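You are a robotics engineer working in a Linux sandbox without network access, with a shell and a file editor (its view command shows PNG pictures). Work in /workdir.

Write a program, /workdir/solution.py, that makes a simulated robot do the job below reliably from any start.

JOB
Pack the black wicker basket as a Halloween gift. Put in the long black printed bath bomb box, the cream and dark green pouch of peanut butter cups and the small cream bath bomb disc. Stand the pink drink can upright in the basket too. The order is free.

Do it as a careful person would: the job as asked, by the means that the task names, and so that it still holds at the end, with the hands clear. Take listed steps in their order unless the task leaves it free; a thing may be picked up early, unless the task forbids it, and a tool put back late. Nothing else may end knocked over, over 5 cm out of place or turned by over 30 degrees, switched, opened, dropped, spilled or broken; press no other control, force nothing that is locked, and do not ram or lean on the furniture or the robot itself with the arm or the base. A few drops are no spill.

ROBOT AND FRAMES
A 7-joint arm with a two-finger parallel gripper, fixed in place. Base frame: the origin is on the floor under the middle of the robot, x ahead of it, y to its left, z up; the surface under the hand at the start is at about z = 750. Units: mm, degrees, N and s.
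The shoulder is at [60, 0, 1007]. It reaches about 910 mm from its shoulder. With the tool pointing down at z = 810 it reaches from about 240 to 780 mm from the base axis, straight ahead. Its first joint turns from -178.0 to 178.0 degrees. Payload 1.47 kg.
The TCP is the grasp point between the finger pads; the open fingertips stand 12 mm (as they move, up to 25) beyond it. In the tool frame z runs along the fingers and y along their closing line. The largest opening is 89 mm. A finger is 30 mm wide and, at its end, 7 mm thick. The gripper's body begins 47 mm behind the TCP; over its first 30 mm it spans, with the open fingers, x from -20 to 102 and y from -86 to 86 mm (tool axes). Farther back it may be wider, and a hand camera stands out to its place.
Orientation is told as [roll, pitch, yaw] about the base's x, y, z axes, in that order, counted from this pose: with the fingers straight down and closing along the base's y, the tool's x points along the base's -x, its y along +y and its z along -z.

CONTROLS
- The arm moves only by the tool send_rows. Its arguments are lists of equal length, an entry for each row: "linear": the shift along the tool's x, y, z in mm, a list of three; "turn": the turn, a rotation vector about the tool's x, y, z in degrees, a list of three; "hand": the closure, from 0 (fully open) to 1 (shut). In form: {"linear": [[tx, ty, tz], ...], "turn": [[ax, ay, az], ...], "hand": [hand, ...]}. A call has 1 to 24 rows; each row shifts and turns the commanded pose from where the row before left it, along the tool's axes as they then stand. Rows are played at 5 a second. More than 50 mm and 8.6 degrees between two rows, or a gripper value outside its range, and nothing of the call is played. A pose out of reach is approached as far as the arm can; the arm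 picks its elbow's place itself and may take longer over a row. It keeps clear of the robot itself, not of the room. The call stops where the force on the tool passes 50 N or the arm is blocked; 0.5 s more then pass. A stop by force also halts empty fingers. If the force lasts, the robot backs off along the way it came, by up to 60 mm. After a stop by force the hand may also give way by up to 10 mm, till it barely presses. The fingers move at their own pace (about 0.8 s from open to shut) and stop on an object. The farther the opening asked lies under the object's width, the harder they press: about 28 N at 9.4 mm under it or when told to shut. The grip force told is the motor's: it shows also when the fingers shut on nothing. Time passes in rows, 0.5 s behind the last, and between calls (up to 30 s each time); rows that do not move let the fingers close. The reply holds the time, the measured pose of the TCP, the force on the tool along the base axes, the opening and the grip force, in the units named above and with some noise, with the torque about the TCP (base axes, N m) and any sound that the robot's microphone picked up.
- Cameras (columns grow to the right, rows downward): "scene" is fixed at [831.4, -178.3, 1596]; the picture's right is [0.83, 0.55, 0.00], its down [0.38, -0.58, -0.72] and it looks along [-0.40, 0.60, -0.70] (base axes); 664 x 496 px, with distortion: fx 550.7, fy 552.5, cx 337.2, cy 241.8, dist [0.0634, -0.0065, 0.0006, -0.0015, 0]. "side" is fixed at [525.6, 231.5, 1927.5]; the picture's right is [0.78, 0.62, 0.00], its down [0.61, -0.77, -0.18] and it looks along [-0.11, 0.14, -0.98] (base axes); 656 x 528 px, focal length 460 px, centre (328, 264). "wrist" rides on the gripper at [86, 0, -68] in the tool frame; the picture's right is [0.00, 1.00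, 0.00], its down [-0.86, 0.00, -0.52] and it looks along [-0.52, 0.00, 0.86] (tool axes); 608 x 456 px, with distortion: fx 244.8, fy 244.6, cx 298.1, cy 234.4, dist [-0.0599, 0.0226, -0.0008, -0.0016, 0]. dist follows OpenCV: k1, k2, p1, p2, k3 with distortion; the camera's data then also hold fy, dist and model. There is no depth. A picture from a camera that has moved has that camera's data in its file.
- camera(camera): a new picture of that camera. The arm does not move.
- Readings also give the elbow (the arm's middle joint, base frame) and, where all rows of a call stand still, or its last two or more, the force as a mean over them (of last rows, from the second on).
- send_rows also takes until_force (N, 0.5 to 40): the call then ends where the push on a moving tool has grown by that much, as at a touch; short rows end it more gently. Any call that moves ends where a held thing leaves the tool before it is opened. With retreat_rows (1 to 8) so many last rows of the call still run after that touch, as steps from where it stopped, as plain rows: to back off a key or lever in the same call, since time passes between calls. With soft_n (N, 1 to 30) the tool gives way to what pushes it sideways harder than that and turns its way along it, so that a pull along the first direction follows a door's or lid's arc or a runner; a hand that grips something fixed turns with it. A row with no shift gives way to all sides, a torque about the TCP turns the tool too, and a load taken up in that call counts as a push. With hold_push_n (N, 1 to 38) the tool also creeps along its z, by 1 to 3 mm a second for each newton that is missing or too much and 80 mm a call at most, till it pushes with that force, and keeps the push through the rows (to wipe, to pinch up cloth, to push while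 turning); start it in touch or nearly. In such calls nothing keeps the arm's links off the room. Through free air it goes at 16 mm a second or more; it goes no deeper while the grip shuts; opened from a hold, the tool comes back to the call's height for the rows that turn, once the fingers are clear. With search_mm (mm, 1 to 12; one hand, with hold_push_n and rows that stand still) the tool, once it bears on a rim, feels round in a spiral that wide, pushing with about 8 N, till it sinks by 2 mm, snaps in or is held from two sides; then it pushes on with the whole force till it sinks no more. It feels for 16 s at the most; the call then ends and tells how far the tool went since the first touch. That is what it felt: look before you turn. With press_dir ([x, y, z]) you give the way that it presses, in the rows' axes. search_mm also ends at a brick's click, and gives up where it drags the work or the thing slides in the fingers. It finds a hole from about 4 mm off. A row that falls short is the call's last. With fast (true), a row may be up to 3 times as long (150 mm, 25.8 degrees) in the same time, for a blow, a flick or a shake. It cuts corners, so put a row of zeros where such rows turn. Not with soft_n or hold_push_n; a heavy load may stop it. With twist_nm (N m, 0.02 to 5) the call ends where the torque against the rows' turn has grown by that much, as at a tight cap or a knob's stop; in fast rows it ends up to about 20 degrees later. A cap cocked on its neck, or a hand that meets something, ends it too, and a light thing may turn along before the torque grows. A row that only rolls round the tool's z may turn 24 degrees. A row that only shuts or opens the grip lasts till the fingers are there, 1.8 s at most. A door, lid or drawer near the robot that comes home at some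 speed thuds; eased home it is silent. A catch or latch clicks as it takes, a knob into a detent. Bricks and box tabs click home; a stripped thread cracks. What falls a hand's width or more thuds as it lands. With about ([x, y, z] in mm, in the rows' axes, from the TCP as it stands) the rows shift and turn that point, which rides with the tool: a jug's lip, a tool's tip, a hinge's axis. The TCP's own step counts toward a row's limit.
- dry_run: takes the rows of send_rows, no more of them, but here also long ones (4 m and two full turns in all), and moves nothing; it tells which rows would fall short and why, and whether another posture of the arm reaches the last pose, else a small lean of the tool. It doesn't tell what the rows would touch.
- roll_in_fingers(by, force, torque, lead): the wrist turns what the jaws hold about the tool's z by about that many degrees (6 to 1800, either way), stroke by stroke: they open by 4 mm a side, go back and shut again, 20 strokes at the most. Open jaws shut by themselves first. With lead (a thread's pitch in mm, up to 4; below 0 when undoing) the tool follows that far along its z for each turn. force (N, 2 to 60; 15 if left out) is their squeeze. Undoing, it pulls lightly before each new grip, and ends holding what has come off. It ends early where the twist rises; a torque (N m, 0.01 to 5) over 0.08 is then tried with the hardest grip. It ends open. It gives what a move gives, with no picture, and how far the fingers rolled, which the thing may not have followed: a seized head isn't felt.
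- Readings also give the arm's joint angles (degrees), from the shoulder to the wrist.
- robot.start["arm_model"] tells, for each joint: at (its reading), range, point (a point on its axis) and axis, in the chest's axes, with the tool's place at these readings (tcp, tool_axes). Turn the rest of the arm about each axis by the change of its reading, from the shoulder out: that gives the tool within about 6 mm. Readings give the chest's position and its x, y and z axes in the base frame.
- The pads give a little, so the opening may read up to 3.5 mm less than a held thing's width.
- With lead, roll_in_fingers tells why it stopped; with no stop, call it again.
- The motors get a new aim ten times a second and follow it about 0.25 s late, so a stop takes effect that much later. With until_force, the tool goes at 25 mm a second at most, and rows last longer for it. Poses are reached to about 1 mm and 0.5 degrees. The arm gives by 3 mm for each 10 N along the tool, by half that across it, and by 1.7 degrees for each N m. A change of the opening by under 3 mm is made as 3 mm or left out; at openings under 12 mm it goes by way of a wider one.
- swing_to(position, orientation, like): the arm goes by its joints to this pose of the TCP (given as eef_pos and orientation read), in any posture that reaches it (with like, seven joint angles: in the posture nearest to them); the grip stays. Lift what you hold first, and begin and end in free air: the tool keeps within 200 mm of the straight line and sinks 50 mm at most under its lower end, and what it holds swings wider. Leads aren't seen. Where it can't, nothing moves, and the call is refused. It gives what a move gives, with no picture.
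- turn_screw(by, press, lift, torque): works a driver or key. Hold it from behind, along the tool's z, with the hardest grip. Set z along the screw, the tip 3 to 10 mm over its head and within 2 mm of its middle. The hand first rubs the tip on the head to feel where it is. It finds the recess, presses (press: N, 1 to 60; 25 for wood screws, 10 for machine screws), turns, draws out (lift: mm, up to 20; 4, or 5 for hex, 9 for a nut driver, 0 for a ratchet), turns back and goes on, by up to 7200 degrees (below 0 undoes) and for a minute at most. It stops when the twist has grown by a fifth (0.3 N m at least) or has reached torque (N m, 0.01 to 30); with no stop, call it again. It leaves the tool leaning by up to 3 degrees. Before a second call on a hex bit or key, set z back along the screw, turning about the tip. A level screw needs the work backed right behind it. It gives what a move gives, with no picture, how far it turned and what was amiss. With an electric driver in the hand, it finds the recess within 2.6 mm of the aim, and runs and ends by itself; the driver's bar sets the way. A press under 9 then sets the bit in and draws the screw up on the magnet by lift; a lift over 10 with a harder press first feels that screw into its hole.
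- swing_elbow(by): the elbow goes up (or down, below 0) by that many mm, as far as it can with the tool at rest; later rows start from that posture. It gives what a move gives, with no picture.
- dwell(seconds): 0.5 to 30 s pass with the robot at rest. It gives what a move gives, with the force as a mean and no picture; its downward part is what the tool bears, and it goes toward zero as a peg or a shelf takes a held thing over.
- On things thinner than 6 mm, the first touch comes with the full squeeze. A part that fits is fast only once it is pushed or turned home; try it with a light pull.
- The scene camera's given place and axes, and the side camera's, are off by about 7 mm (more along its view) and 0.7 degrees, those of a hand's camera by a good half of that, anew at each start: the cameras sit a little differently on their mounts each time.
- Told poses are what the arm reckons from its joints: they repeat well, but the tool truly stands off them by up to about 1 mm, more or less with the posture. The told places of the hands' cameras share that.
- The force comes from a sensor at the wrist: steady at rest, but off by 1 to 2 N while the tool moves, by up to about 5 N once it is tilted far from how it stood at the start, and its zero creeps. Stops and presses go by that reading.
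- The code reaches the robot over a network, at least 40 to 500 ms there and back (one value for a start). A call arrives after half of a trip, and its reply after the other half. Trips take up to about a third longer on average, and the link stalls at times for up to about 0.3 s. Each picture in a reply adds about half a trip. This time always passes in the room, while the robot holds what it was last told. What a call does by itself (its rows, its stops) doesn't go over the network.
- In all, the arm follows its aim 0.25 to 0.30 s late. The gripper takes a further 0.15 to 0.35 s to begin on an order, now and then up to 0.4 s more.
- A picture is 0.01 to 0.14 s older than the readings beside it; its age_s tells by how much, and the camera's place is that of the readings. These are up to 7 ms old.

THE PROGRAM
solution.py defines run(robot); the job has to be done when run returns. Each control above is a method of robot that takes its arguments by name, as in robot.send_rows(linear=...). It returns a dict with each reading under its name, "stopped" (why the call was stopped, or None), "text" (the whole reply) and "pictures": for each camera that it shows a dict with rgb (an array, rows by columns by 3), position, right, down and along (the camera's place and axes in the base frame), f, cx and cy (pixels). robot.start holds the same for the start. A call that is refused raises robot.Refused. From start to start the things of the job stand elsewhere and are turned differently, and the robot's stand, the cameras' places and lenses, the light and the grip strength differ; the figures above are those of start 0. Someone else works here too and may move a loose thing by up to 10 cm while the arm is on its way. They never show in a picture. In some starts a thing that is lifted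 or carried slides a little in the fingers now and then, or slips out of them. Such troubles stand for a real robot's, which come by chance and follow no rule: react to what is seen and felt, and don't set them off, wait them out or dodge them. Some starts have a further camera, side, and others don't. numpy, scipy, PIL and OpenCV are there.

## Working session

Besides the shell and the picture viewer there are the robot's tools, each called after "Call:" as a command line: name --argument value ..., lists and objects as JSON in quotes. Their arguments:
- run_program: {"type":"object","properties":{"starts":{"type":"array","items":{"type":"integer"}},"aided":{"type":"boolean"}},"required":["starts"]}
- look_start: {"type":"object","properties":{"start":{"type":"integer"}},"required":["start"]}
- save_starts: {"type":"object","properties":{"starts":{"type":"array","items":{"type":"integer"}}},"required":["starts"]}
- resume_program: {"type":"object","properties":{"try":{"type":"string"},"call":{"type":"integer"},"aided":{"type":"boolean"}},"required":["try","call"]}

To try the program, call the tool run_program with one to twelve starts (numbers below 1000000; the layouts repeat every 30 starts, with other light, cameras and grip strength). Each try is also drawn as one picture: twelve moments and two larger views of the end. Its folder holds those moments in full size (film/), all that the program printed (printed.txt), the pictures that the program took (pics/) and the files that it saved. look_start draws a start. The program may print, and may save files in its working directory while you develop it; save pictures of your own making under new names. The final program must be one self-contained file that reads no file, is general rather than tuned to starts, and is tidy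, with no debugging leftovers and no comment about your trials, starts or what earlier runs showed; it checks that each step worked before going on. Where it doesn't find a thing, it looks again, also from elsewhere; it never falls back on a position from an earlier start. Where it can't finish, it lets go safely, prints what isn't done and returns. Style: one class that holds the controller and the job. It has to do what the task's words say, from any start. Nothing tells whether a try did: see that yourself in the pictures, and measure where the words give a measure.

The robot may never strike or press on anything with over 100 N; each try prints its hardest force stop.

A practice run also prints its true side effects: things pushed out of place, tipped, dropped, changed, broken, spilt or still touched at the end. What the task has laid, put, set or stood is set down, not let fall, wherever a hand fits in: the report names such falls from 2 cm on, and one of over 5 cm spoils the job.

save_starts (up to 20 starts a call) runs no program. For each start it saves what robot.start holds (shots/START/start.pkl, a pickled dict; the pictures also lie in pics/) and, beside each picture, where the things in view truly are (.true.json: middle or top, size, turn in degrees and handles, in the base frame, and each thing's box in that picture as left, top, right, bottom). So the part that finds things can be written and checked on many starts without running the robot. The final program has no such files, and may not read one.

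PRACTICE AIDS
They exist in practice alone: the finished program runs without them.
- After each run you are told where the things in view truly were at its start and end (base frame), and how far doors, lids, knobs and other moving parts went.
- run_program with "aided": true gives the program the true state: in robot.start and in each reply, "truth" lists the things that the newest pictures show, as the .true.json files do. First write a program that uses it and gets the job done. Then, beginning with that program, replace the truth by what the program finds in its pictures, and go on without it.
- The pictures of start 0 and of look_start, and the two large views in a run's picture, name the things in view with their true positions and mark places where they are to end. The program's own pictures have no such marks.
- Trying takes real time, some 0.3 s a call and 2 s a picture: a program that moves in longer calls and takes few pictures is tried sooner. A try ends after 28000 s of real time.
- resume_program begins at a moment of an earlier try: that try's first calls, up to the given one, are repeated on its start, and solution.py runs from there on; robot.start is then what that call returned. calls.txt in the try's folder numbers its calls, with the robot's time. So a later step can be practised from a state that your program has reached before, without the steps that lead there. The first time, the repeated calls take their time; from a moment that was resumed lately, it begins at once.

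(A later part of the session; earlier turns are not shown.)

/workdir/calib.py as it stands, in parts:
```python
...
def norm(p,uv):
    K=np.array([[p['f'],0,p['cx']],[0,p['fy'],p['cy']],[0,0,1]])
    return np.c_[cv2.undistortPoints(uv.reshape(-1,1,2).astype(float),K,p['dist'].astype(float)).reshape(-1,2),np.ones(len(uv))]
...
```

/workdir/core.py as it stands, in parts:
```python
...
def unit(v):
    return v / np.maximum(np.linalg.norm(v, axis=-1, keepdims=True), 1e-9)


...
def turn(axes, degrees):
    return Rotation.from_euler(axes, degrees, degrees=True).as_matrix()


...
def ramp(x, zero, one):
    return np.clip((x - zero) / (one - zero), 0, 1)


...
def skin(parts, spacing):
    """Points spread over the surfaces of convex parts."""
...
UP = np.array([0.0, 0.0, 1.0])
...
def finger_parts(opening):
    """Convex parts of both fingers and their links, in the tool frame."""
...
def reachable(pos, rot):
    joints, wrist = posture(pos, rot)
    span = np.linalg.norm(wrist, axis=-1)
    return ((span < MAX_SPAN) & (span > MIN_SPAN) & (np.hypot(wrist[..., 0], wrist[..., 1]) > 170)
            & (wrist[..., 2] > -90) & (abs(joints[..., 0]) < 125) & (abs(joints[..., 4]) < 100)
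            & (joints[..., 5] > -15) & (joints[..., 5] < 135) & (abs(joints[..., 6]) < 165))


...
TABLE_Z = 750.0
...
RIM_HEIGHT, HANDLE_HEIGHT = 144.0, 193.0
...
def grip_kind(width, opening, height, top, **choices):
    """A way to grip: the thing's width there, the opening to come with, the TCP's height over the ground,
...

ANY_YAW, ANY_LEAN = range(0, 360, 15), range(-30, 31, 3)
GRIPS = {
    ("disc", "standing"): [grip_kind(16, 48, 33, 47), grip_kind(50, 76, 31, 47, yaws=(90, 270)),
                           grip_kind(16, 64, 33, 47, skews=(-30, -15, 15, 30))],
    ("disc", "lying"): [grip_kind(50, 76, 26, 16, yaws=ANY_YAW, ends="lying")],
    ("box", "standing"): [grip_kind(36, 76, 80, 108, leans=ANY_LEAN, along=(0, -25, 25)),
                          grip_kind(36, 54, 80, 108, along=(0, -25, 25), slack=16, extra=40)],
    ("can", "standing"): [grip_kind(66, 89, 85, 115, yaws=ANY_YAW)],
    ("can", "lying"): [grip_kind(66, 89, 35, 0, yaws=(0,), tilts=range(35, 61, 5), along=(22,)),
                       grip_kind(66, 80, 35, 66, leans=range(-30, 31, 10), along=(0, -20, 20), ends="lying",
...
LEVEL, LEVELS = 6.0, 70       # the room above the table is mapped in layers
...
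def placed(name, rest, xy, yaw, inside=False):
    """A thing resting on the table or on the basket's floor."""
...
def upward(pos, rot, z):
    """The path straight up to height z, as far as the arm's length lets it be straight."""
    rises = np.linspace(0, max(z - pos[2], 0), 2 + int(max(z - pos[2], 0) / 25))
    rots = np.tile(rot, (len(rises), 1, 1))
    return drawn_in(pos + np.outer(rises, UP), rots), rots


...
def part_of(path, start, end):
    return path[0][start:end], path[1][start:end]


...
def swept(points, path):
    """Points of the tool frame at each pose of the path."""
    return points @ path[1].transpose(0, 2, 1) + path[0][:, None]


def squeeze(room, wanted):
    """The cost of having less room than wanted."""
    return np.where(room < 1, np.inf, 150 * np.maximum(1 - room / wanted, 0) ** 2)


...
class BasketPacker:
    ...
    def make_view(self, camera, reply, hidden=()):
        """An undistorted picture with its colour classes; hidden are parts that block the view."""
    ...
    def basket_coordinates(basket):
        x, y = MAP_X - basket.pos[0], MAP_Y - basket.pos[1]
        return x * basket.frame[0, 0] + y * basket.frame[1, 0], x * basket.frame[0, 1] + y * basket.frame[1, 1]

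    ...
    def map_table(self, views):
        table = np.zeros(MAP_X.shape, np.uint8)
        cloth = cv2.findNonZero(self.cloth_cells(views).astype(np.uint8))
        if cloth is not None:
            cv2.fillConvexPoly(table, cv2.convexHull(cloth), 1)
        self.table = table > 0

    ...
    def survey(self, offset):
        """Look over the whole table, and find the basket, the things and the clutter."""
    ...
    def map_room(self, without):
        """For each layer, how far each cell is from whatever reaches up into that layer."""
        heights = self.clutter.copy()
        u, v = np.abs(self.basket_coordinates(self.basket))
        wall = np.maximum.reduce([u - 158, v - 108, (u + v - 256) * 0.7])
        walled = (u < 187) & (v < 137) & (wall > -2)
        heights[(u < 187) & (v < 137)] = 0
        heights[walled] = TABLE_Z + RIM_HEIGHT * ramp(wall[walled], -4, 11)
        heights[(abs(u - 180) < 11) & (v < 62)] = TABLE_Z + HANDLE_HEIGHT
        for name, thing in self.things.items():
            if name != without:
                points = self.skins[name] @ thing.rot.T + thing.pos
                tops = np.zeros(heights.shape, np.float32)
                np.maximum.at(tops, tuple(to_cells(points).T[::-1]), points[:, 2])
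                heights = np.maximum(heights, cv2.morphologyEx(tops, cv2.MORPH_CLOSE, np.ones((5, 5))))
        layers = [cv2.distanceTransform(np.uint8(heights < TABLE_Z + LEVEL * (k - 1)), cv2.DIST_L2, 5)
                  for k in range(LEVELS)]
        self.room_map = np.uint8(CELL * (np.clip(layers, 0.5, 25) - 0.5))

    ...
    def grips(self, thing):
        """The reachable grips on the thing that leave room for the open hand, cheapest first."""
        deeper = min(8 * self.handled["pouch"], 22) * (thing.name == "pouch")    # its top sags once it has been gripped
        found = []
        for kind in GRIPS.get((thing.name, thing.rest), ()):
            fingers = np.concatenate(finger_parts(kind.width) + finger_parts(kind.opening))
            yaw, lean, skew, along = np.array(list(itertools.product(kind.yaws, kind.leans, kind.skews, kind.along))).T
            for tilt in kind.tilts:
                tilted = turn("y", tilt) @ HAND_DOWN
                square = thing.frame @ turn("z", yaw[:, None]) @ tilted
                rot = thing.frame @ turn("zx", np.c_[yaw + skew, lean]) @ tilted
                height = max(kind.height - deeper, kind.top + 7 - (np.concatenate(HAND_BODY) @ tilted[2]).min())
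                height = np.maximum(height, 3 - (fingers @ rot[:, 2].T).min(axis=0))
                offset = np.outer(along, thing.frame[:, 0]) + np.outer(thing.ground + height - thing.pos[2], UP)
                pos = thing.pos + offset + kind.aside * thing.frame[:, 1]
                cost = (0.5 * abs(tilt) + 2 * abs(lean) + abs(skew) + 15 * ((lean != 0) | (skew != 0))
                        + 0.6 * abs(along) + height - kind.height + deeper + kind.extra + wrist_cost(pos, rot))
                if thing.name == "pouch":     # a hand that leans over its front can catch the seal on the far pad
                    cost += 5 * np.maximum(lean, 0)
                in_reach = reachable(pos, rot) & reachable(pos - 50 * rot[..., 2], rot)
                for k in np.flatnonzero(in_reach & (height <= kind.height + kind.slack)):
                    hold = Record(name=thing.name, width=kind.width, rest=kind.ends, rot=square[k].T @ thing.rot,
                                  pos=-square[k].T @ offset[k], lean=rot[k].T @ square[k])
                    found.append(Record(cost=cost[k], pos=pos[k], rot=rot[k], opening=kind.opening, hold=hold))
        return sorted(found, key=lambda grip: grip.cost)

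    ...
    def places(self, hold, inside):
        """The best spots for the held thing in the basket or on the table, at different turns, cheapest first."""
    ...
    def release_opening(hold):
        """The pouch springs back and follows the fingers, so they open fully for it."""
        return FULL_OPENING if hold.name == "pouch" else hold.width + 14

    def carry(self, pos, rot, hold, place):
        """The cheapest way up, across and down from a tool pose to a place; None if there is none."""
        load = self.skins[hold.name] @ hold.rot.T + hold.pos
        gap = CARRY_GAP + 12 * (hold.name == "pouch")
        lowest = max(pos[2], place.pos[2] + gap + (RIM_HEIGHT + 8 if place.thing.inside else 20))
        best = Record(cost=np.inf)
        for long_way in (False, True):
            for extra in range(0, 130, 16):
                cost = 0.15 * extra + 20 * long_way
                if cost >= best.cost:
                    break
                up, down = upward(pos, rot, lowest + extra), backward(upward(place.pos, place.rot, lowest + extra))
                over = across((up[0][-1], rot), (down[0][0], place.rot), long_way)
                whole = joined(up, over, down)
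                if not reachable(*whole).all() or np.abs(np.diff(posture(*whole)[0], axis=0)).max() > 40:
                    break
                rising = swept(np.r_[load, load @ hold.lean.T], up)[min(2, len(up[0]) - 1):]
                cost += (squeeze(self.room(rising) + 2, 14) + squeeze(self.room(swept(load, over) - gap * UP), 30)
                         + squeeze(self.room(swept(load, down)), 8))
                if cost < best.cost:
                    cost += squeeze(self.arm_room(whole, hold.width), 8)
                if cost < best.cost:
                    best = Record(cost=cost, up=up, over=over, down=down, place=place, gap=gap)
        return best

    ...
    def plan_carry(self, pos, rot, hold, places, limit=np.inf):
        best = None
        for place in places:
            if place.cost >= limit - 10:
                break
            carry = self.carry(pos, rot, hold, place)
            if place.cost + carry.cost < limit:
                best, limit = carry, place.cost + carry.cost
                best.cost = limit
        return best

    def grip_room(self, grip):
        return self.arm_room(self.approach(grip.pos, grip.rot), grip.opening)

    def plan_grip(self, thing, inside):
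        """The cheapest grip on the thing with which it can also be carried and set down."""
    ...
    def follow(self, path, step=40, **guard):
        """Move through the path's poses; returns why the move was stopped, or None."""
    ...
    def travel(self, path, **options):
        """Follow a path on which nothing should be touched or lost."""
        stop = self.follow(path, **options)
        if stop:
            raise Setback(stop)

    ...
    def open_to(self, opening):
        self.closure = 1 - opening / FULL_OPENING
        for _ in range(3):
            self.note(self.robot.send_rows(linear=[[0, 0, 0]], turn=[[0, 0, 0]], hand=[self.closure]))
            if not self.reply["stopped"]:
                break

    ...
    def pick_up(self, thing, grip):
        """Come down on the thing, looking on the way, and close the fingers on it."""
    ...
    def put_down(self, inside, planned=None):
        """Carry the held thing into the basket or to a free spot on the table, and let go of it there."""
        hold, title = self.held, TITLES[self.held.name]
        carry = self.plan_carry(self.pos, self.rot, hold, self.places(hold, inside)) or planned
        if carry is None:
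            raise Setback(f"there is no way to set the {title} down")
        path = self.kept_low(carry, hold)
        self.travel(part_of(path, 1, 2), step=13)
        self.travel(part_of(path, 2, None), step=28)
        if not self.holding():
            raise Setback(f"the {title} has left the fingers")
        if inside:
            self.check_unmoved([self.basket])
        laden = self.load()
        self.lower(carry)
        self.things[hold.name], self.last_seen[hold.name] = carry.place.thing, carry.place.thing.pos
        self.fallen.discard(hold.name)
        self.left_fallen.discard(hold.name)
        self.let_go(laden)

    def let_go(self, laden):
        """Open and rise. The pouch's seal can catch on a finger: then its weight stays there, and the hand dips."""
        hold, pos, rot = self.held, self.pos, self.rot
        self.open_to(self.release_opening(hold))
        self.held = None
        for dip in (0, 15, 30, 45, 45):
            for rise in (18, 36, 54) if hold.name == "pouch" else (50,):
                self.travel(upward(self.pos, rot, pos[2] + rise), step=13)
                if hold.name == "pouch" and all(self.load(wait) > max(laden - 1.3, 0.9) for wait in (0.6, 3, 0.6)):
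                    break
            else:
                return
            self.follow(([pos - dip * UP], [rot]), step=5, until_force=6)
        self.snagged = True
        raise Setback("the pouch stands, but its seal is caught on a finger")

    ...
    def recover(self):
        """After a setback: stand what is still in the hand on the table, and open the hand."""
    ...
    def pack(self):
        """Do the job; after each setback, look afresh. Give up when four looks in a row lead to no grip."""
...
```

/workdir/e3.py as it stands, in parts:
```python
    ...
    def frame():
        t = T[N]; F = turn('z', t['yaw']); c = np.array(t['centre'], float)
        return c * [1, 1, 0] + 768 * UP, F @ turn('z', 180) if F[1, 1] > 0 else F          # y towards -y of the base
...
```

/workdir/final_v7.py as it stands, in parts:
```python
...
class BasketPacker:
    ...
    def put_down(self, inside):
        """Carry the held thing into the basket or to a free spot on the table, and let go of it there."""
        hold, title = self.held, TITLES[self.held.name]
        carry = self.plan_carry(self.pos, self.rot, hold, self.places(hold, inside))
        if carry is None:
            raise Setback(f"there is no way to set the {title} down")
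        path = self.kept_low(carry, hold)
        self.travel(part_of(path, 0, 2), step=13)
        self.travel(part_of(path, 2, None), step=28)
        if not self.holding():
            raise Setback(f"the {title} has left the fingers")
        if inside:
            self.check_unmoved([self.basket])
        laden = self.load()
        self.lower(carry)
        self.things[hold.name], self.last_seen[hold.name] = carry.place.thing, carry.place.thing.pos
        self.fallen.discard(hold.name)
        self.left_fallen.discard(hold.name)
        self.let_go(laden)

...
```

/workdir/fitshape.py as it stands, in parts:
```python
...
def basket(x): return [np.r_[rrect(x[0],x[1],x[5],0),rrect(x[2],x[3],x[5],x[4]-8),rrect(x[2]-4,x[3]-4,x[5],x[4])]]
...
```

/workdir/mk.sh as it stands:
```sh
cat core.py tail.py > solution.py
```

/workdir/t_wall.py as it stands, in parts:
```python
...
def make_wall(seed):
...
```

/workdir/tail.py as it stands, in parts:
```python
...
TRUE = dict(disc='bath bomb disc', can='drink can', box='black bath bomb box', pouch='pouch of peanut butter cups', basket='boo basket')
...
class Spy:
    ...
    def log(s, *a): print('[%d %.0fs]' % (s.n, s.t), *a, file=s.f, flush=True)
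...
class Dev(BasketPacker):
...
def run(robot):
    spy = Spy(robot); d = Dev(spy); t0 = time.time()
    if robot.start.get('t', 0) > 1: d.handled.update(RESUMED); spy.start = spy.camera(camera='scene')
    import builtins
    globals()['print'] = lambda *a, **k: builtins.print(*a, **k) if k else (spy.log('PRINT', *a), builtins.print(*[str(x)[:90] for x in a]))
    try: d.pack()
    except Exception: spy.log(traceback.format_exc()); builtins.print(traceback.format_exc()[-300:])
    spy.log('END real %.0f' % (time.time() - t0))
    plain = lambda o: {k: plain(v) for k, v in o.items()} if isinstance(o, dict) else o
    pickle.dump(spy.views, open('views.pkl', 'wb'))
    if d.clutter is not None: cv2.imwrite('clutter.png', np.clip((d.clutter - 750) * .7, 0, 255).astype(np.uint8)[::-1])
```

```bash
cd /workdir && python - <<'E'
s=open('core.py').read()
def rep(a,b):
    global s
    assert s.count(a)==1,(s.count(a),a)
    s=s.replace(a,b)
rep('''        heights = self.clutter.copy()
        u, v = np.abs(self.basket_coordinates(self.basket))
        wall = np.maximum.reduce([u - 158, v - 108, (u + v - 256) * 0.7])
        walled = (u < 187) & (v < 137) & (wall > -2)
        heights[(u < 187) & (v < 137)] = 0
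        heights[walled] = TABLE_Z + RIM_HEIGHT * ramp(wall[walled], -4, 11)
        heights[(abs(u - 180) < 11) & (v < 62)] = TABLE_Z + HANDLE_HEIGHT
''','''        u, v = np.abs(self.basket_coordinates(self.basket))
        under_rim = (u < 187) & (v < 137)
        wall = np.maximum.reduce([u - 158, v - 108, (u + v - 256) * 0.7])
        wall_heights = (under_rim & (wall > -2)) * (TABLE_Z + RIM_HEIGHT * ramp(wall, -4, 11))
        wall_heights[(abs(u - 180) < 11) & (v < 62)] = TABLE_Z + HANDLE_HEIGHT
        overhang = TABLE_Z + (np.maximum(u - 168, v - 118) * 6.5)    # the walls flare, which leaves room under them
        heights = self.clutter * ~under_rim
''')
rep('''        layers = [cv2.distanceTransform(np.uint8(heights < TABLE_Z + LEVEL * (k - 1)), cv2.DIST_L2, 5)
                  for k in range(LEVELS)]
''','''        layers = [cv2.distanceTransform(np.uint8((heights < z) & ((wall_heights < z) | (overhang > z + 2 * LEVEL))),
                                        cv2.DIST_L2, 5) for z in TABLE_Z + LEVEL * np.arange(-1, LEVELS - 1)]
''')
rep('''"""For each layer, how far each cell is from whatever reaches up into that layer."""''','''"""For each layer, how far each cell is from whatever reaches into that layer."""''')
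rep('''    def carry(self, pos, rot, hold, place):
''','''    def way_out(self, pos, rot, hold):
        """Where the gripped thing begins to rise: just off the ground, and drawn out from under the basket's rim."""
        load = self.skins[hold.name] @ hold.rot.T + hold.pos
        offset = ((pos + rot @ hold.pos - self.basket.pos) @ self.basket.frame)[:2]
        outward = self.basket.frame[:, :2] @ unit(offset - offset.clip([-160, -110], [160, 110]))

        def cost(start):
            room = self.room(swept(load, upward(start, rot, start[2] + HANDLE_HEIGHT)))
            return np.linalg.norm(start - pos) + squeeze(room + 2, 16) if reachable(start, rot) else np.inf

        return min((pos + 6 * UP + length * outward for length in range(0, 61, 15)), key=cost)

    def carry(self, pos, rot, hold, place):
''')
rep('''        best = None
        for place in places:
            if place.cost >= limit - 10:
                break
            carry = self.carry(pos, rot, hold, place)
''','''        best, start = None, self.way_out(pos, rot, hold)
        for place in places:
            if place.cost >= limit - 10:
                break
            carry = self.carry(start, rot, hold, place)
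''')
rep("self.travel(part_of(path, 1, 2), step=13)","self.travel(part_of(path, 0, 2), step=13)")
rep('''        """Open and rise. The pouch's seal can catch on a finger: then its weight stays there, and the hand dips."""
        hold, pos, rot = self.held, self.pos, self.rot
        self.open_to(self.release_opening(hold))
        self.held = None
        for dip in (0, 15, 30, 45, 45):
            for rise in (18, 36, 54) if hold.name == "pouch" else (50,):
                self.travel(upward(self.pos, rot, pos[2] + rise), step=13)
                if hold.name == "pouch" and all(self.load(wait) > max(laden - 1.3, 0.9) for wait in (0.6, 3, 0.6)):
                    break
            else:
                return
            self.follow(([pos - dip * UP], [rot]), step=5, until_force=6)
        self.snagged = True
''','''        """Open and rise. If the pouch's seal clings to a pad, its weight stays: it is set down and pinched again."""
        hold, pos, rot = self.held, self.pos, self.rot
        self.held = None
        for attempt in range(24):
            if attempt > 1:
                self.open_to(0)
            self.open_to(self.release_opening(hold))
            for rise in (18, 36, 54) if hold.name == "pouch" else (50,):
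                self.travel(upward(self.pos, rot, pos[2] + rise), step=13)
                if hold.name == "pouch" and all(self.load(wait) > max(laden - 1.3, 0.9) for wait in (0.6, 2, 0.6)):
                    break
            else:
                return
            self.follow(([pos - (0, 0, 0, 0, 0, 20)[attempt % 6] * UP], [rot]), step=5, until_force=6)
        self.snagged = True
''')
open('core.py','w').write(s)
E
OMP_NUM_THREADS=1 timeout 570 python t_wall.py '[5,38,45,16,37,7,35,15,22,29,43,50,8,36]' > wall2.txt; sort -k3,4 wall2.txt | cut -c1-150
```

```text
FAIL 5 box lying gap7 uv 44 203 yaw169 r729
OK 38 can lying gap20 uv -231 -90 yaw75 r434 | can TABLE c538 r2 | can TABLE c109 r73 | can c52 r59 18s
OK 45 can lying gap5 uv -187 151 yaw34 r584 | drag c408 r2 | can TABLE c142 r15 | can c54 r53 29s
FAIL 16 can standing gap11 uv -223 47 yaw-10 r540
FAIL 37 can standing gap14 uv -226 -29 yaw-125 r486
FAIL 7 disc lying gap7 uv -197 90 yaw-9 r496 | can c17 r58
LOOP 35 disc lying gap7 uv -196 47 yaw83 r546 | can c30 r59 | box TABLE c163 r65 | box TABLE c85 r31 | box TABLE c75 r45 | box TABLE c73 r42 | box TAB
FAIL 15 disc standing gap24 uv -216 -65 yaw-11 r430 | can c29 r57
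FAIL 22 disc standing gap9 uv -201 22 yaw-172 r471
FAIL 29 disc standing gap15 uv -198 7 yaw-110 r447 | can c27 r44
FAIL 43 disc standing gap17 uv -200 -26 yaw-108 r415
FAIL 50 disc standing gap25 uv -215 -31 yaw45 r415 | can c29 r70
FAIL 8 disc standing gap26 uv -218 120 yaw12 r527 | can c17 r58
LOOP 36 disc standing gap17 uv -203 14 yaw119 r518 | can c30 r59 | box TABLE c163 r65 | box TABLE c85 r31 | box TABLE c75 r45 | box TABLE c73 r42 | bo
```

```bash
cd /workdir && cat > t_w2.py <<'E'
from t_wall import *
np.set_printoptions(precision=0,suppress=True)
for seed in eval(sys.argv[1]):
    b,m=make_wall(seed); b.map_room(m.name); G=b.grips(m); R=np.array([b.grip_room(g) for g in G])
    print(seed,m.name,m.rest,len(G),(R>=1).sum(),R.max() if len(R) else None)
    for k in np.argsort(-R)[:2]:
        g=G[k]; st=b.way_out(g.pos,g.rot,g.hold); P=b.places(g.hold,True); T=b.places(g.hold,False)
        fing=b.room(swept(skin(finger_parts(g.opening),9),(g.pos[None],g.rot[None])))
        print('   room',R[k],'fingers',fing,'z',100*b.basket.frame.T@g.rot[:,2],'y',100*b.basket.frame.T@g.rot[:,1],'h',g.pos[2]-750,'out',b.basket.frame.T@(st-g.pos),'places',len(P),len(T),[round(b.carry(st,g.rot,g.hold,p).cost,0) for p in P+T])
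E
OMP_NUM_THREADS=1 python t_w2.py '[16,37,7,35,15,22,50,8]'
```

```text
16 can standing 215 0 0.0
   room 0.0 fingers 0.0 z [   0.    0. -100.] y [94. 35.  0.] h 85.0 out [-15.   0.   6.] places 4 4 [inf, inf, inf, inf, inf, inf, inf, inf]
   room 0.0 fingers 0.0 z [   0.    0. -100.] y [100.   9.   0.] h 85.0 out [-15.   0.   6.] places 4 4 [inf, inf, inf, inf, inf, inf, inf, inf]
37 can standing 213 0 0.0
   room 0.0 fingers 0.0 z [   0.    0. -100.] y [91. 42.  0.] h 85.0 out [-15.   0.   6.] places 4 4 [inf, inf, inf, inf, inf, inf, inf, inf]
   room 0.0 fingers 0.0 z [   0.    0. -100.] y [99. 17.  0.] h 85.0 out [-15.   0.   6.] places 4 4 [inf, inf, inf, inf, inf, inf, inf, inf]
7 disc lying 307 0 0.0
   room 0.0 fingers 0.0 z [   0.    0. -100.] y [99. 11.  0.] h 26.0 out [-30.  -0.   6.] places 4 4 [inf, inf, inf, inf, inf, inf, inf, inf]
   room 0.0 fingers 0.0 z [   0.    0. -100.] y [ 99. -16.   0.] h 26.0 out [-30.  -0.   6.] places 4 4 [inf, inf, inf, inf, inf, inf, inf, inf]
35 disc lying 310 0 0.0
   room 0.0 fingers 0.0 z [   0.    0. -100.] y [92. 39.  0.] h 26.0 out [-30.  -0.   6.] places 4 4 [inf, inf, inf, inf, inf, inf, inf, inf]
   room 0.0 fingers 0.0 z [   0.    0. -100.] y [99. 13.  0.] h 26.0 out [-30.  -0.   6.] places 4 4 [inf, inf, inf, inf, inf, inf, inf, inf]
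15 disc standing 137 0 0.0
   room 0.0 fingers 0.0 z [   0.    0. -100.] y [ 98. -19.   0.] h 31.0 out [-15.   0.   6.] places 4 4 [inf, inf, inf, inf, inf, inf, inf, inf]
   room 0.0 fingers 0.0 z [  -2.   -9. -100.] y [ 98. -19.   0.] h 31.0 out [-15.   0.   6.] places 4 4 [inf, inf, inf, inf, inf, inf, inf, inf]
22 disc standing 136 0 0.0
   room 0.0 fingers 0.0 z [   0.    0. -100.] y [99. 13.  0.] h 31.0 out [-30.  -0.   6.] places 4 4 [inf, inf, inf, inf, inf, inf, inf, inf]
   room 0.0 fingers 0.0 z [   1.   -9. -100.] y [99. 13.  0.] h 31.0 out [-30.  -0.   6.] places 4 4 [inf, inf, inf, inf, inf, inf, inf, inf]
50 disc standing 133 0 0.0
   room 0.0 fingers 0.0 z [   0.    0. -100.] y [71. 70.  0.] h 31.0 out [-15.   0.   6.] places 4 4 [inf, inf, inf, inf, inf, inf, inf, inf]
   room 0.0 fingers 0.0 z [   6.   -6. -100.] y [71. 70.  0.] h 31.0 out [-15.   0.   6.] places 4 4 [inf, inf, inf, inf, inf, inf, inf, inf]
8 disc standing 130 0 0.0
   room 0.0 fingers 0.0 z [   0.    0. -100.] y [98. 22.  0.] h 31.0 out [-15.   3.   6.] places 4 4 [inf, inf, inf, inf, inf, inf, inf, inf]
   room 0.0 fingers 0.0 z [   2.   -9. -100.] y [98. 22.  0.] h 31.0 out [-15.   3.   6.] places 4 4 [inf, inf, inf, inf, inf, inf, inf, inf]
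```

```bash
cd /workdir && python - <<'E'
s=open('core.py').read()
def rep(a,b):
    global s
    assert s.count(a)==1,(s.count(a),a)
    s=s.replace(a,b)
rep('''ANY_YAW, ANY_LEAN = range(0, 360, 15), range(-30, 31, 3)
''','''ANY_YAW, ANY_LEAN = range(0, 360, 15), range(-30, 31, 3)
UNDER_RIM = dict(tilts=range(-35, -14, 5), along=(0, -9), extra=70)    # slanting in under the basket's rim
''')
rep('''                           grip_kind(16, 64, 33, 47, skews=(-30, -15, 15, 30))],
    ("disc", "lying"): [grip_kind(50, 76, 26, 16, yaws=ANY_YAW, ends="lying")],
''','''                           grip_kind(16, 64, 33, 47, skews=(-30, -15, 15, 30)),
                           grip_kind(16, 56, 33, 0, skews=range(-45, 46, 15), **UNDER_RIM),
                           grip_kind(50, 70, 31, 0, yaws=(90, 270), **UNDER_RIM)],
    ("disc", "lying"): [grip_kind(50, 76, 26, 16, yaws=ANY_YAW, ends="lying"),
                        grip_kind(50, 70, 26, 0, yaws=ANY_YAW, ends="lying", **UNDER_RIM)],
''')
rep('''    ("can", "standing"): [grip_kind(66, 89, 85, 115, yaws=ANY_YAW)],
''','''    ("can", "standing"): [grip_kind(66, 89, 85, 115, yaws=ANY_YAW),
                          grip_kind(66, 89, 85, 0, yaws=ANY_YAW, **UNDER_RIM)],
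''')
rep('''                square = thing.frame @ turn("z", yaw[:, None]) @ tilted
''','''                square = frames @ tilted
''')
rep('''            for tilt in kind.tilts:
''','''            frames = thing.frame @ turn("z", yaw[:, None])
            for tilt in kind.tilts:
''')
rep('''offset = np.outer(along, thing.frame[:, 0]) + np.outer(thing.ground + height - thing.pos[2], UP)''','''offset = along[:, None] * frames[..., 0] + np.outer(thing.ground + height - thing.pos[2], UP)''')
open('core.py','w').write(s)
E
OMP_NUM_THREADS=1 python t_w2.py '[16,37,7,35,15,22,50,8,29,43,36]' | cut -c1-200 | awk 'NR%3!=0'
```

```text
16 can standing 430 33 26.0
   room 26.0 fingers 26.0 z [ 50.   5. -87.] y [ -9. 100.   0.] h 85.0 out [-15.   0.   6.] places 0 4 [np.float64(28.0), np.float64(28.0), np.float64(28.0), np.float64(28.0)]
37 can standing 435 40 29.0
   room 29.0 fingers 29.0 z [ 50.  -5. -87.] y [  9. 100.   0.] h 85.0 out [-15.   0.   6.] places 0 4 [np.float64(28.0), np.float64(28.0), np.float64(28.0), np.float64(28.0)]
7 disc lying 517 5 6.0
   room 6.0 fingers 6.0 z [ 49.  -8. -87.] y [16. 99.  0.] h 30.09061047935677 out [-30.  -0.   6.] places 4 4 [np.float64(7.0), np.float64(7.0), np.float64(7.0), np.float64(7.0), np.float64(3.0), np.
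35 disc lying 513 4 3.0
   room 3.0 fingers 3.0 z [ 50.  -6. -87.] y [13. 99.  0.] h 30.09061047935677 out [-30.   0.   6.] places 4 4 [np.float64(7.0), np.float64(7.0), np.float64(7.0), np.float64(7.0), np.float64(0.0), np.
15 disc standing 281 13 12.0
   room 12.0 fingers 17.0 z [ 40.  14. -91.] y [-33.  94.   0.] h 33.0 out [-15.   0.   6.] places 4 4 [np.float64(92.0), np.float64(92.0), np.float64(92.0), np.float64(92.0), np.float64(108.0), np.fl
22 disc standing 281 14 10.0
   room 10.0 fingers 10.0 z [ 50.  -7. -87.] y [13. 99.  0.] h 33.0 out [-30.  -0.   6.] places 4 4 [np.float64(7.0), np.float64(7.0), np.float64(7.0), np.float64(7.0), np.float64(0.0), np.float64(0.0
50 disc standing 277 8 17.0
   room 17.0 fingers 23.0 z [ 50.  -0. -87.] y [  0. 100.   0.] h 33.0 out [-30.  -0.   6.] places 4 4 [inf, inf, inf, inf, inf, inf, inf, inf]
8 disc standing 279 41 23.0
   room 23.0 fingers 23.0 z [ 55. -17. -82.] y [30. 95.  0.] h 33.0 out [-15.   3.   6.] places 4 4 [np.float64(7.0), np.float64(7.0), np.float64(7.0), np.float64(7.0), np.float64(9.0), np.float64(0.0
29 disc standing 249 0 0.0
   room 0.0 fingers 0.0 z [   0.    0. -100.] y [ 94. -34.   0.] h 33.0 out [-30.  -0.   6.] places 4 4 [inf, inf, inf, inf, inf, inf, inf, inf]
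43 disc standing 249 1 2.0
   room 2.0 fingers 2.0 z [ 47. -16. -87.] y [31. 95.  0.] h 31.0 out [-30.  -0.   6.] places 4 4 [np.float64(7.0), np.float64(7.0), np.float64(7.0), np.float64(7.0), np.float64(0.0), np.float64(0.0),
36 disc standing 239 2 3.0
   room 3.0 fingers 3.0 z [ 55. -15. -82.] y [27. 96.  0.] h 33.0 out [-30.  -0.   6.] places 4 4 [np.float64(7.0), np.float64(7.0), np.float64(7.0), np.float64(7.0), np.float64(3.0), np.float64(3.0),
```

```bash
cd /workdir && sed -i "s/d.handled.update(RESUMED); spy.start = spy.camera(camera='scene')/d.handled.update(RESUMED); spy.start = spy.camera(camera='scene'); d.last_seen[RESUMED[0]] = d.pos/; s/^RESUMED = .*/RESUMED = ['disc']/" tail.py && sh mk.sh && (OMP_NUM_THREADS=1 nohup python t_wall.py 'range(210)' > wall3.txt 2>&1 &) ; cat key2.sh
```

```text
for d in "$@"; do echo "== $d"; grep -E "MOVED|PRINT|NOTFOUND|DROP|left the|Error|Trace|PLAN|find .* l " $d/log.txt | grep -v "on purpose" | grep -vE "PLAN.* standing in s .*cost [0-9]+ [0-9]{1,2} " | sed -E 's/ j \[.*//; s/PLAN uv \[[^]]*\] /PLAN /; s/; the commanded.*//; s/PRINT (Setback: )?//; s/ bare.*ERR/ ERR/; s/ next.*//; s/^\[([0-9]+) [0-9]+s\]/\1/; s/\.0\b//g; s/ +/ /g; s/ tcp .*//' | cut -c1-120 | awk '{k=$2 $3 $4 $5 $6} c[k]++<2'; done
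```

Call:
resume_program --try "058_start409" --call 38 --aided true

```text
start 409: the program ran to its end; ended at 558 s after 171 calls; force stops 0; side effects: none; picture: runs/066_start409/film.png
truly, at the start (base frame, mm): black bath bomb box middle [809.0, -44.0, 804.0], turned 72.0 degrees; boo basket middle [415.0, -20.0, 846.0], turned 90.0 degrees; pouch of peanut butter cups middle [524.0, -309.0, 847.0], turned -170.0 degrees; drink can middle [447.0, 368.0, 807.0], turned -93.0 degrees; basket top [415.0, -20.0, 756.0], turned 90.0 degrees; bath bomb disc middle [337.0, 334.0, 773.0], turned 33.0 degrees
truly, at the end (base frame, mm): black bath bomb box middle [394.0, -21.0, 810.0], turned 81.0 degrees; boo basket middle [415.0, -20.0, 846.0], turned 90.0 degrees; pouch of peanut butter cups middle [468.0, -91.0, 851.0]; drink can middle [471.0, 40.0, 813.0], turned -171.0 degrees; basket top [415.0, -20.0, 756.0], turned 90.0 degrees; bath bomb disc middle [351.0, 58.0, 764.0], turned 167.0 degrees; bath bomb box flap middle [414.0, 104.0, 809.0], turned to 0.0 degrees (shut 0.0, open 150.0)
truly, parts that move: bath bomb box flap turns from 0 (shut) to 150 (open) degrees: 0 at the start, 0 to 0 on the way, 0 at the end; ink pad lid turns from 0 (shut) to 180 (open) degrees: 180 at the start, 180 to 180 on the way, 180 at the end; pumpkin lamp button slides from 0 (shut) to 2 (open) mm: -0 at the start, -0 to -0 on the way, -0 at the end
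Setback: stopped in row 5: the held thing left the tool; the commanded pose is now the mea
The basket is packed.
```

```bash
cd /workdir && cut -c1-220 runs/066_start409/log.txt | grep -v unmoved | head -40
```

```text
[23 141s] find basket s [412. -21.] y90 q0.95-0.32 bare0.01 px159008 ERR [-1.  3.] yaw 0 tilt 0 z 846.0 belief 0.63 next 0.27 standing [364.  -63.2]
[27 157s] refit 2 basket s [413. -21.] y270 q0.98-0.26 bare0.04 px96802 ERR [ 1. -2.] yaw 0 tilt 0 z 846.0 shift 1 turn 0
[27 157s] find pouch s [ 522. -312.] y197 q0.86-0.22 bare0.05 px23949 green0.15 ERR [2.7 2.7] yaw 7 tilt 0 z 847.0 belief 0.64 next 0.22 standing [413.3 719.2]
[27 157s] find can s [447. 369.] y0 q0.84-0.17 bare0.04 px8827 pink0.18 ERR [0. 1.] yaw -87 tilt 0 z 807.0 belief 0.67 next -0.10 lying [441.3 392.4]
[27 157s] find disc l [327. 180.] y0 q0.94-0.08 bare0.04 px2884 ERR [ 0. -1.] yaw 87 tilt 90 z 758.0 belief 0.86 next 0.50 standing [332.7 183.6]
[27 157s] find box s [809. -44.] y71 q0.74-0.03 bare0.12 px43648 ERR [-0.3  0.3] yaw -1 tilt 0 z 804.0 belief 0.71 next 0.05 standing [795.2 554.6]
[27 157s] PLAN disc lying in l z [ -0. -57.] w 50 room 18.0 cost 99 122 j [ 49.  14.   0. 136. -25.  61. -23.] 4s
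[31 178s] refit 1 disc l [328. 179.] y0 q0.92-0.00 bare0.04 px2462 ERR [ 1. -2.] yaw 87 tilt 90 z 758.0 shift 1 turn 0
[33 182s] last disc l [328. 180.] y0 q0.84-0.06 bare0.04 px3567 ERR [ 0.5 -1.5] yaw 87 tilt 90 z 758.0
[35 186s] last disc l [328. 180.] y0 q0.52-0.44 bare0.02 px5474 ERR [ 0.5 -1.5] yaw 87 tilt 90 z 758.0
[37 190s] open_to 0 tcp [326.8 188.4 780. ] open 47.7 gf 28 j [ 44.  14.   6. 136. -27.  61. -21.] | at [327.0, 181.0, 758.0] tilt 90 slide [ 1.3  0.1 -1. ]
[37 190s] LOW 235:165
[42 203s] load 0.2 1021.0
[42 203s] lower tcp [ 358.6   57.5 1021. ] open 46.6 gf 26 j [ 17.  -6. -14. 115.   9. 104.  18.] | at [352.0, 59.0, 993.0] tilt 90 slide [5.2 0.3 3.5]
[44 216s] STOP send_rows  row 15: FORCE [357.3, 57.0, 795.0] [0.3, -0.1, -0.4] open 46.6
[45 217s] STOP send_rows  row 2: FORCE [357.6, 57.0, 794.9] [0.0, -0.2, 0.4] open 46.6
[53 237s] refit 2 basket s [413. -21.] y270 q0.96-0.25 bare0.04 px96854 ERR [ 1. -2.] yaw 0 tilt 0 z 846.0 shift 0 turn 0
[53 237s] refit 2 disc l in [349.  58.] y615 q0.89-0.01 bare0.00 px1248 ERR [ 0.6 -1.4] yaw 88 tilt 90 z 764.0 shift 2 turn 0
[53 237s] PLAN box standing in s z [ 17. -10.] w 36 room 19.0 cost 63 92 j [-8. 62. -0. 45.  9. 65. 98.] 21s
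[57 262s] refit 1 box s [809. -43.] y71 q0.84-0.03 bare0.04 px17287 ERR [0.7 0.3] yaw -1 tilt 0 z 804.0 shift 1 turn 0
[59 267s] last box s [809. -44.] y71 q0.85-0.06 bare0.06 px32209 ERR [-0.3  0.3] yaw -1 tilt 0 z 804.0
[61 271s] last box s [809. -44.] y71 q0.82-0.07 bare0.06 px95958 ERR [-0.3  0.3] yaw -1 tilt 0 z 804.0
[63 275s] open_to 0 tcp [801.6 -68.  837.1] open 35.1 gf 28 j [-6. 64. -3. 42. 12. 67. 96.] | at [812.0, -45.0, 805.0] tilt 5 slide [-0.2  0.8 -0.3]
[63 275s] LOW 66:163 186:242
[67 285s] load 0.4 1029.1
[67 285s] lower tcp [ 389.4  -47.3 1029.1] open 35.1 gf 28 j [-11. -28.  -3. 134.   9.  75.  83.] | at [393.0, -22.0, 997.0] tilt 0 slide [-0.5  0.5 -0.2]
[69 297s] STOP send_rows  row 19: FORCE [390.4, -46.3, 841.7] [0.1, 0.5, 0.9] open 35.1
[77 314s] refit 2 basket s [413. -21.] y270 q0.96-0.26 bare0.04 px96626 ERR [ 1. -2.] yaw 0 tilt 0 z 846.0 shift 0 turn -0
[77 314s] refit 2 box s in [397. -17.] y440 q0.77-0.17 bare0.00 px7326 ERR [ 4.1 -2. ] yaw -1 tilt 0 z 810.0 shift 4 turn -0
[77 314s] PLAN can standing in s z [ 9. 33.] w 66 room 34.0 cost 15 44 j [ 42.  15.   0. 128.  25.  23. -55.] 10s
[81 330s] refit 1 can s [447. 369.] y0 q0.84-0.11 bare0.02 px6978 pink0.11 ERR [0. 1.] yaw -87 tilt 0 z 807.0 shift 0 turn 0
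[83 334s] last can s [447. 369.] y0 q0.73-0.15 bare0.02 px12246 pink0.13 ERR [0. 1.] yaw -87 tilt 0 z 807.0
[85 339s] last can s [447. 369.] y0 q0.66-0.17 bare0.02 px30736 pink0.16 ERR [0. 1.] yaw -87 tilt 0 z 807.0
[87 343s] open_to 0 tcp [447.4 368.7 835.2] open 65.5 gf 28 j [ 36.  15.   6. 128.  25.  22. -55.] | at [447.0, 368.0, 807.0] tilt 0 slide [-0.9 -0.3  0.4]
[87 343s] LOW 85:112 95:21 235:200
[89 347s] STOP send_rows  row 5: the held thing left the tool [460.9, 334.4, 925.9] [-0.1, -0.1, -0.3] open 3.0
[89 347s] PRINT Setback: stopped in row 5: the held thing left the tool; the commanded pose is now the measured one.
[114 394s] find basket s [413. -21.] y90 q0.94-0.27 bare0.02 px165404 ERR [-0.6  2.3] yaw 0 tilt 0 z 846.0 belief 0.79 next 0.35 standing [364.8 -59.8]
[118 408s] refit 2 basket s [414. -21.] y270 q0.97-0.26 bare0.04 px97073 ERR [ 0.6 -1.3] yaw 0 tilt 0 z 846.0 shift 1 turn 0
[118 408s] find pouch s [ 523. -310.] y195 q0.86-0.16 bare0.05 px23201 green0.15 ERR [1.8 0.9] yaw 5 tilt 0 z 847.0 belief 0.82 next 0.11 lying [412.5 769.1]
```

View /workdir/runs/066_start409/film.png

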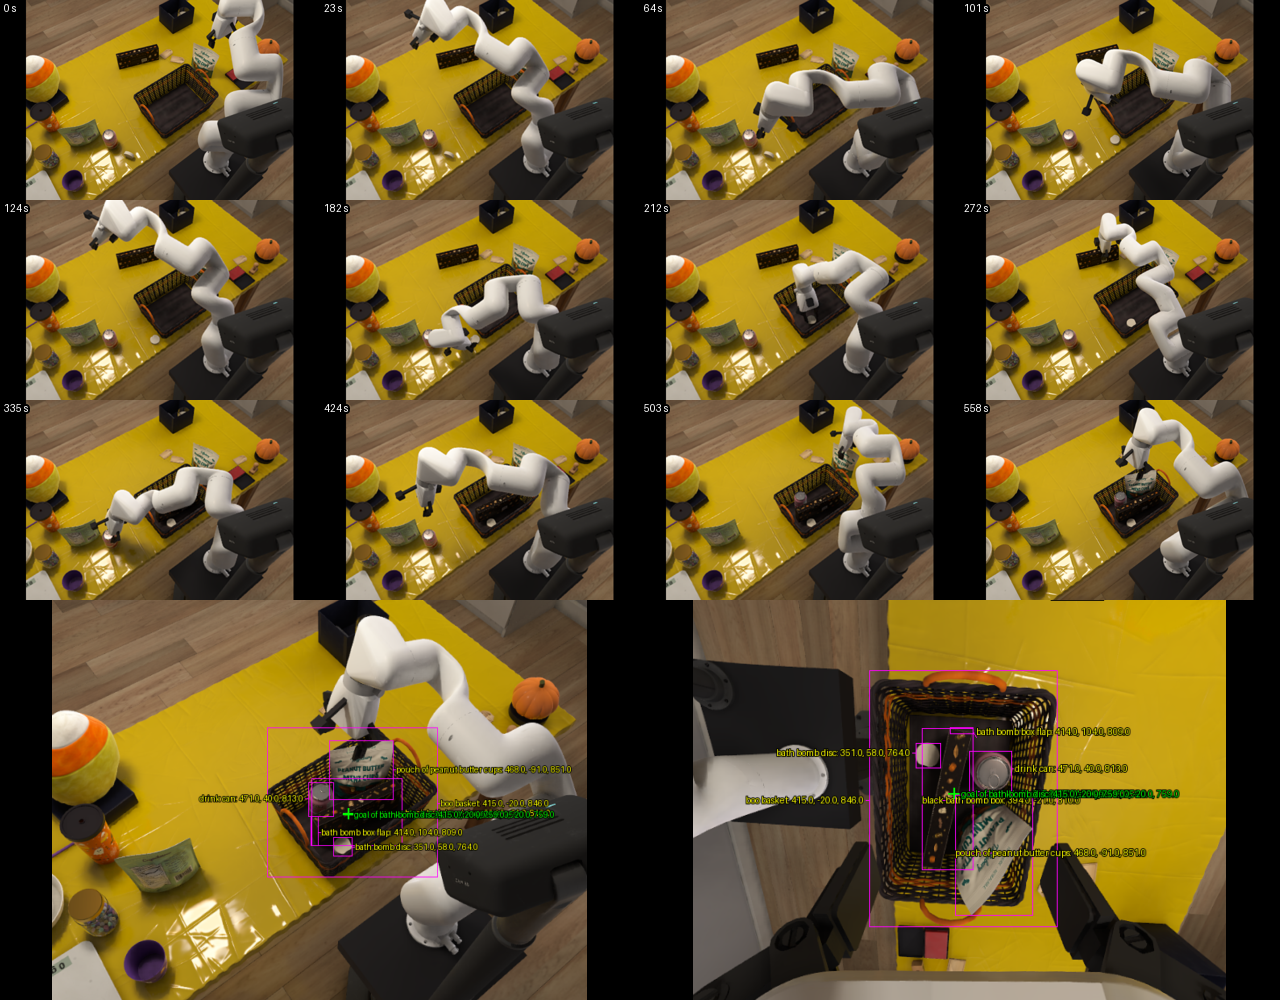

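```bash
cd /workdir && sleep 560; wc -l wall3.txt; awk '{print $3,$4,$1}' wall3.txt | sort | uniq -c; grep -v '^OK' wall3.txt | sort -k3,4 | cut -c1-110
```

```text
202 wall3.txt
      2 box lying FAIL
     27 box lying OK
     29 box standing OK
      1 can lying FAIL
     28 can lying OK
     29 can standing OK
      1 disc lying FAIL
     28 disc lying OK
      5 disc standing FAIL
      1 disc standing LOOP
     23 disc standing OK
     28 pouch standing OK
FAIL 152 box lying gap12 uv -87 220 yaw163 r743 | can c34 r23
FAIL 5 box lying gap7 uv 44 203 yaw169 r729
FAIL 143 can lying gap0 uv -204 27 yaw-93 r506
FAIL 182 disc lying gap1 uv -192 -12 yaw-40 r427 | can c41 r23
FAIL 141 disc standing gap4 uv -186 100 yaw-76 r575 | can c48 r20
FAIL 183 disc standing gap1 uv -180 28 yaw-96 r463 | can c41 r23
FAIL 29 disc standing gap15 uv -198 7 yaw-110 r447 | can c27 r44
FAIL 64 disc standing gap10 uv -194 -51 yaw70 r396
FAIL 78 disc standing gap10 uv -191 -9 yaw-104 r386 | can c37 r23
LOOP 190 disc standing gap20 uv -125 158 yaw145 r552 | box TABLE c73 r62 | box TABLE c73 r66 | box TABLE c73 r
```

```bash
cd /workdir && cat > wall2.py <<'E'

def run(robot):
    spy = Spy(robot); d = Dev(spy); t0 = time.time()
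    import builtins
    globals()['print'] = lambda *a, **k: builtins.print(*a, **k) if k else (spy.log('PRINT', *a), builtins.print(*[str(x)[:90] for x in a]))
    try:
        d.map_table([d.make_view(c, spy.start) for c in spy.start['pictures']]); d.survey(0); B = d.basket
        for name, u, v in (('can', -229, 25), ('disc', -219, -60)):
            th = d.things[name]; d.map_room(name)
            def places(hold, inside):
                out = []
                for spin in range(0, 360, 15 if name == 'can' else 180):
                    t = placed(name, 'standing', B.pos + B.frame @ [u, v, 0], B.yaw + spin); rot = t.rot @ hold.rot.T
                    if (B.frame.T @ rot[:, 2])[0] > 0.3: out.append(Record(cost=0, pos=t.pos - rot @ hold.pos, rot=rot, thing=t))
                return out[:6]
            d.places = places; g = d.plan_grip(th, False)
            if g.total < np.inf:
                try: d.pick_up(th, g); d.put_down(False, g.carry)
                except Setback as e: spy.log('PRINT harness', e)
            del d.places; d.recover()
            spy.camera(camera='scene'); spy.log('DROP', name, g.total, B.frame.T @ (spy.th[TRUE[name]]['centre'] - B.pos), spy.th[TRUE[name]].get('tilt'))
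        d.handled.clear(); d.pack()
    except Exception: spy.log(traceback.format_exc()); builtins.print(traceback.format_exc()[-300:])
    pickle.dump(spy.views, open('views.pkl', 'wb'))
E
cat core.py tail.py wall2.py > solution.py
```

```text
(no output)
```

Call:
run_program --starts '[400,401,403,408]' --aided true

```text
start 400: the program ran to its end; ended at 400 s after 168 calls; force stops 0; side effects: none; picture: runs/067_start400/film.png
truly, at the start (base frame, mm): black bath bomb box middle [648.0, 70.0, 804.0], turned -114.0 degrees; boo basket middle [415.0, -120.0, 846.0], turned 90.0 degrees; pouch of peanut butter cups middle [620.0, -568.0, 847.0], turned 77.0 degrees; drink can middle [679.0, 326.0, 807.0], turned 122.0 degrees; basket top [415.0, -120.0, 756.0], turned 90.0 degrees; bath bomb disc middle [340.0, 401.0, 773.0], turned -111.0 degrees
truly, at the end (base frame, mm): black bath bomb box middle [395.0, -131.0, 810.0], turned 81.0 degrees; boo basket middle [415.0, -120.0, 846.0], turned 90.0 degrees; pouch of peanut butter cups middle [452.0, -196.0, 851.0]; drink can middle [470.0, -60.0, 813.0], turned 102.0 degrees; basket top [415.0, -120.0, 756.0], turned 90.0 degrees; bath bomb disc middle [350.0, -31.0, 779.0], turned -14.0 degrees; bath bomb box flap middle [415.0, -6.0, 809.0], turned to 0.0 degrees (shut 0.0, open 150.0)
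truly, parts that move: bath bomb box flap turns from 0 (shut) to 150 (open) degrees: 0 at the start, 0 to 0 on the way, 0 at the end; kitchen scale tare button slides from 0 (shut) to 2 (open) mm: -0 at the start, -0 to -0 on the way, -0 at the end; ink pad lid turns from 0 (shut) to 180 (open) degrees: 180 at the start, 180 to 180 on the way, 180 at the end; pumpkin lamp button slides from 0 (shut) to 2 (open) mm: -0 at the start, -0 to -0 on the way, -0 at the end
The basket is packed.

start 401: the program ran to its end; ended at 449 s after 189 calls; force stops 0; side effects: none; picture: runs/067_start401/film.png
truly, at the start (base frame, mm): black bath bomb box middle [637.0, -456.0, 804.0], turned 132.0 degrees; boo basket middle [279.0, -308.0, 846.0], turned 45.0 degrees; pouch of peanut butter cups middle [99.0, -744.0, 847.0], turned 135.0 degrees; drink can middle [551.0, -214.0, 807.0], turned -14.0 degrees; basket top [279.0, -308.0, 756.0], turned 45.0 degrees; bath bomb disc middle [523.0, 51.0, 773.0], turned 76.0 degrees
truly, at the end (base frame, mm): black bath bomb box middle [255.0, -299.0, 810.0], turned 36.0 degrees; boo basket middle [279.0, -308.0, 846.0], turned 45.0 degrees; pouch of peanut butter cups middle [257.0, -387.0, 850.0]; drink can middle [360.0, -300.0, 813.0], turned 102.0 degrees; basket top [279.0, -308.0, 756.0], turned 45.0 degrees; bath bomb disc middle [279.0, -213.0, 779.0], turned -15.0 degrees; bath bomb box flap middle [358.0, -225.0, 809.0], turned to 0.0 degrees (shut 0.0, open 150.0)
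truly, parts that move: bath bomb box flap turns from 0 (shut) to 150 (open) degrees: 0 at the start, 0 to 0 on the way, 0 at the end; kitchen scale tare button slides from 0 (shut) to 2 (open) mm: -0 at the start, -0 to -0 on the way, -0 at the end; ink pad lid turns from 0 (shut) to 180 (open) degrees: 180 at the start, 180 to 180 on the way, 180 at the end; pumpkin lamp button slides from 0 (shut) to 2 (open) mm: -0 at the start, -0 to -0 on the way, -0 at the end
The basket is packed.

start 403: the program ran to its end; ended at 401 s after 170 calls; force stops 0; side effects: none; picture: runs/067_start403/film.png
truly, at the start (base frame, mm): black bath bomb box middle [843.0, -163.0, 804.0], turned -14.0 degrees; boo basket middle [515.0, -70.0, 846.0], turned 90.0 degrees; pouch of peanut butter cups middle [576.0, -316.0, 847.0], turned 174.0 degrees; drink can middle [762.0, 232.0, 807.0], turned 173.0 degrees; basket top [515.0, -70.0, 756.0], turned 90.0 degrees; bath bomb disc middle [438.0, 402.0, 773.0], turned 180.0 degrees
truly, at the end (base frame, mm): black bath bomb box middle [493.0, -76.0, 810.0], turned -99.0 degrees; boo basket middle [515.0, -70.0, 846.0], turned 90.0 degrees; pouch of peanut butter cups middle [597.0, -155.0, 851.0]; drink can middle [577.0, -6.0, 813.0], turned 67.0 degrees; basket top [515.0, -70.0, 756.0], turned 90.0 degrees; bath bomb disc middle [450.0, 16.0, 779.0], turned 180.0 degrees; bath bomb box flap middle [473.0, -201.0, 809.0], turned to -0.0 degrees (shut 0.0, open 150.0)
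truly, parts that move: ink pad lid turns from 0 (shut) to 180 (open) degrees: 180 at the start, 180 to 180 on the way, 180 at the end; bath bomb box flap turns from 0 (shut) to 150 (open) degrees: 0 at the start, 0 to 0 on the way, -0 at the end
The basket is packed.

start 408: the program ran to its end; ended at 401 s after 170 calls; force stops 0; side effects: none; picture: runs/067_start408/film.png
truly, at the start (base frame, mm): black bath bomb box middle [636.0, 514.0, 804.0], turned 175.0 degrees; boo basket middle [449.0, 279.0, 846.0], turned 135.0 degrees; pouch of peanut butter cups middle [772.0, 114.0, 847.0], turned 117.0 degrees; drink can middle [387.0, 696.0, 807.0], turned 135.0 degrees; basket top [449.0, 279.0, 756.0], turned 135.0 degrees; bath bomb disc middle [247.0, 448.0, 773.0], turned 87.0 degrees
truly, at the end (base frame, mm): black bath bomb box middle [435.0, 269.0, 810.0], turned -54.0 degrees; boo basket middle [449.0, 279.0, 846.0], turned 135.0 degrees; pouch of peanut butter cups middle [531.0, 283.0, 851.0]; drink can middle [441.0, 362.0, 813.0], turned 149.0 degrees; basket top [449.0, 279.0, 756.0], turned 135.0 degrees; bath bomb disc middle [341.0, 326.0, 779.0], turned -45.0 degrees; bath bomb box flap middle [510.0, 167.0, 809.0], turned to 0.0 degrees (shut 0.0, open 150.0)
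truly, parts that move: bath bomb box flap turns from 0 (shut) to 150 (open) degrees: 0 at the start, 0 to 0 on the way, 0 at the end; ink pad lid turns from 0 (shut) to 180 (open) degrees: 180 at the start, 180 to 180 on the way, 180 at the end; pumpkin lamp button slides from 0 (shut) to 2 (open) mm: -0 at the start, -0 to -0 on the way, -0 at the end
The basket is packed.
```

```bash
cd /workdir && sh key2.sh runs/067_*
```

```text
== runs/067_start400
25 MOVED drink can [679, 326, 807] 122 -> [680, 290, 808] 119 2
26 MOVED drink can [680, 290, 808] 119 -> [681, 270, 807] 117 0
26 harness the drink can is not where it was
27 MOVED drink can [681, 270, 807] 117 -> [682, 250, 807] 117 0
29 DROP can 198.73895958197232 [-368.5 270. -15. ] 0
39 harness the drink can has been moved
42 DROP disc 160.47349480156151 [-521.4 -71.2 -49. ] 0
168 The basket is packed.
== runs/067_start401
42 DROP can 266.5914307891069 [-232.4 25.1 -15. ] 0
64 DROP disc 209.07780005851248 [-243. -61.8 -49. ] 0
86 PLAN can standing in s z [-30. -30.] w 66 room 23 cost 87 125
189 The basket is packed.
== runs/067_start403
42 DROP can 270.7352815423804 [-233.9 25.8 -15. ] 0
44 DROP disc inf [-472.3 -77.5 -49. ] 0
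116 PLAN can standing in s z [-13. -22.] w 66 room 10 cost 86 213
170 The basket is packed.
== runs/067_start408
42 DROP can 176.40116235348773 [-231.4 25. -15. ] 0
44 DROP disc inf [-262.3 -24.6 -49. ] 0
66 PLAN can standing in s z [ 11. -41.] w 66 room 12 cost 91 195
90 PLAN disc standing in s z [-15. -9.] w 16 room 14 cost 54 107
170 The basket is packed.
```

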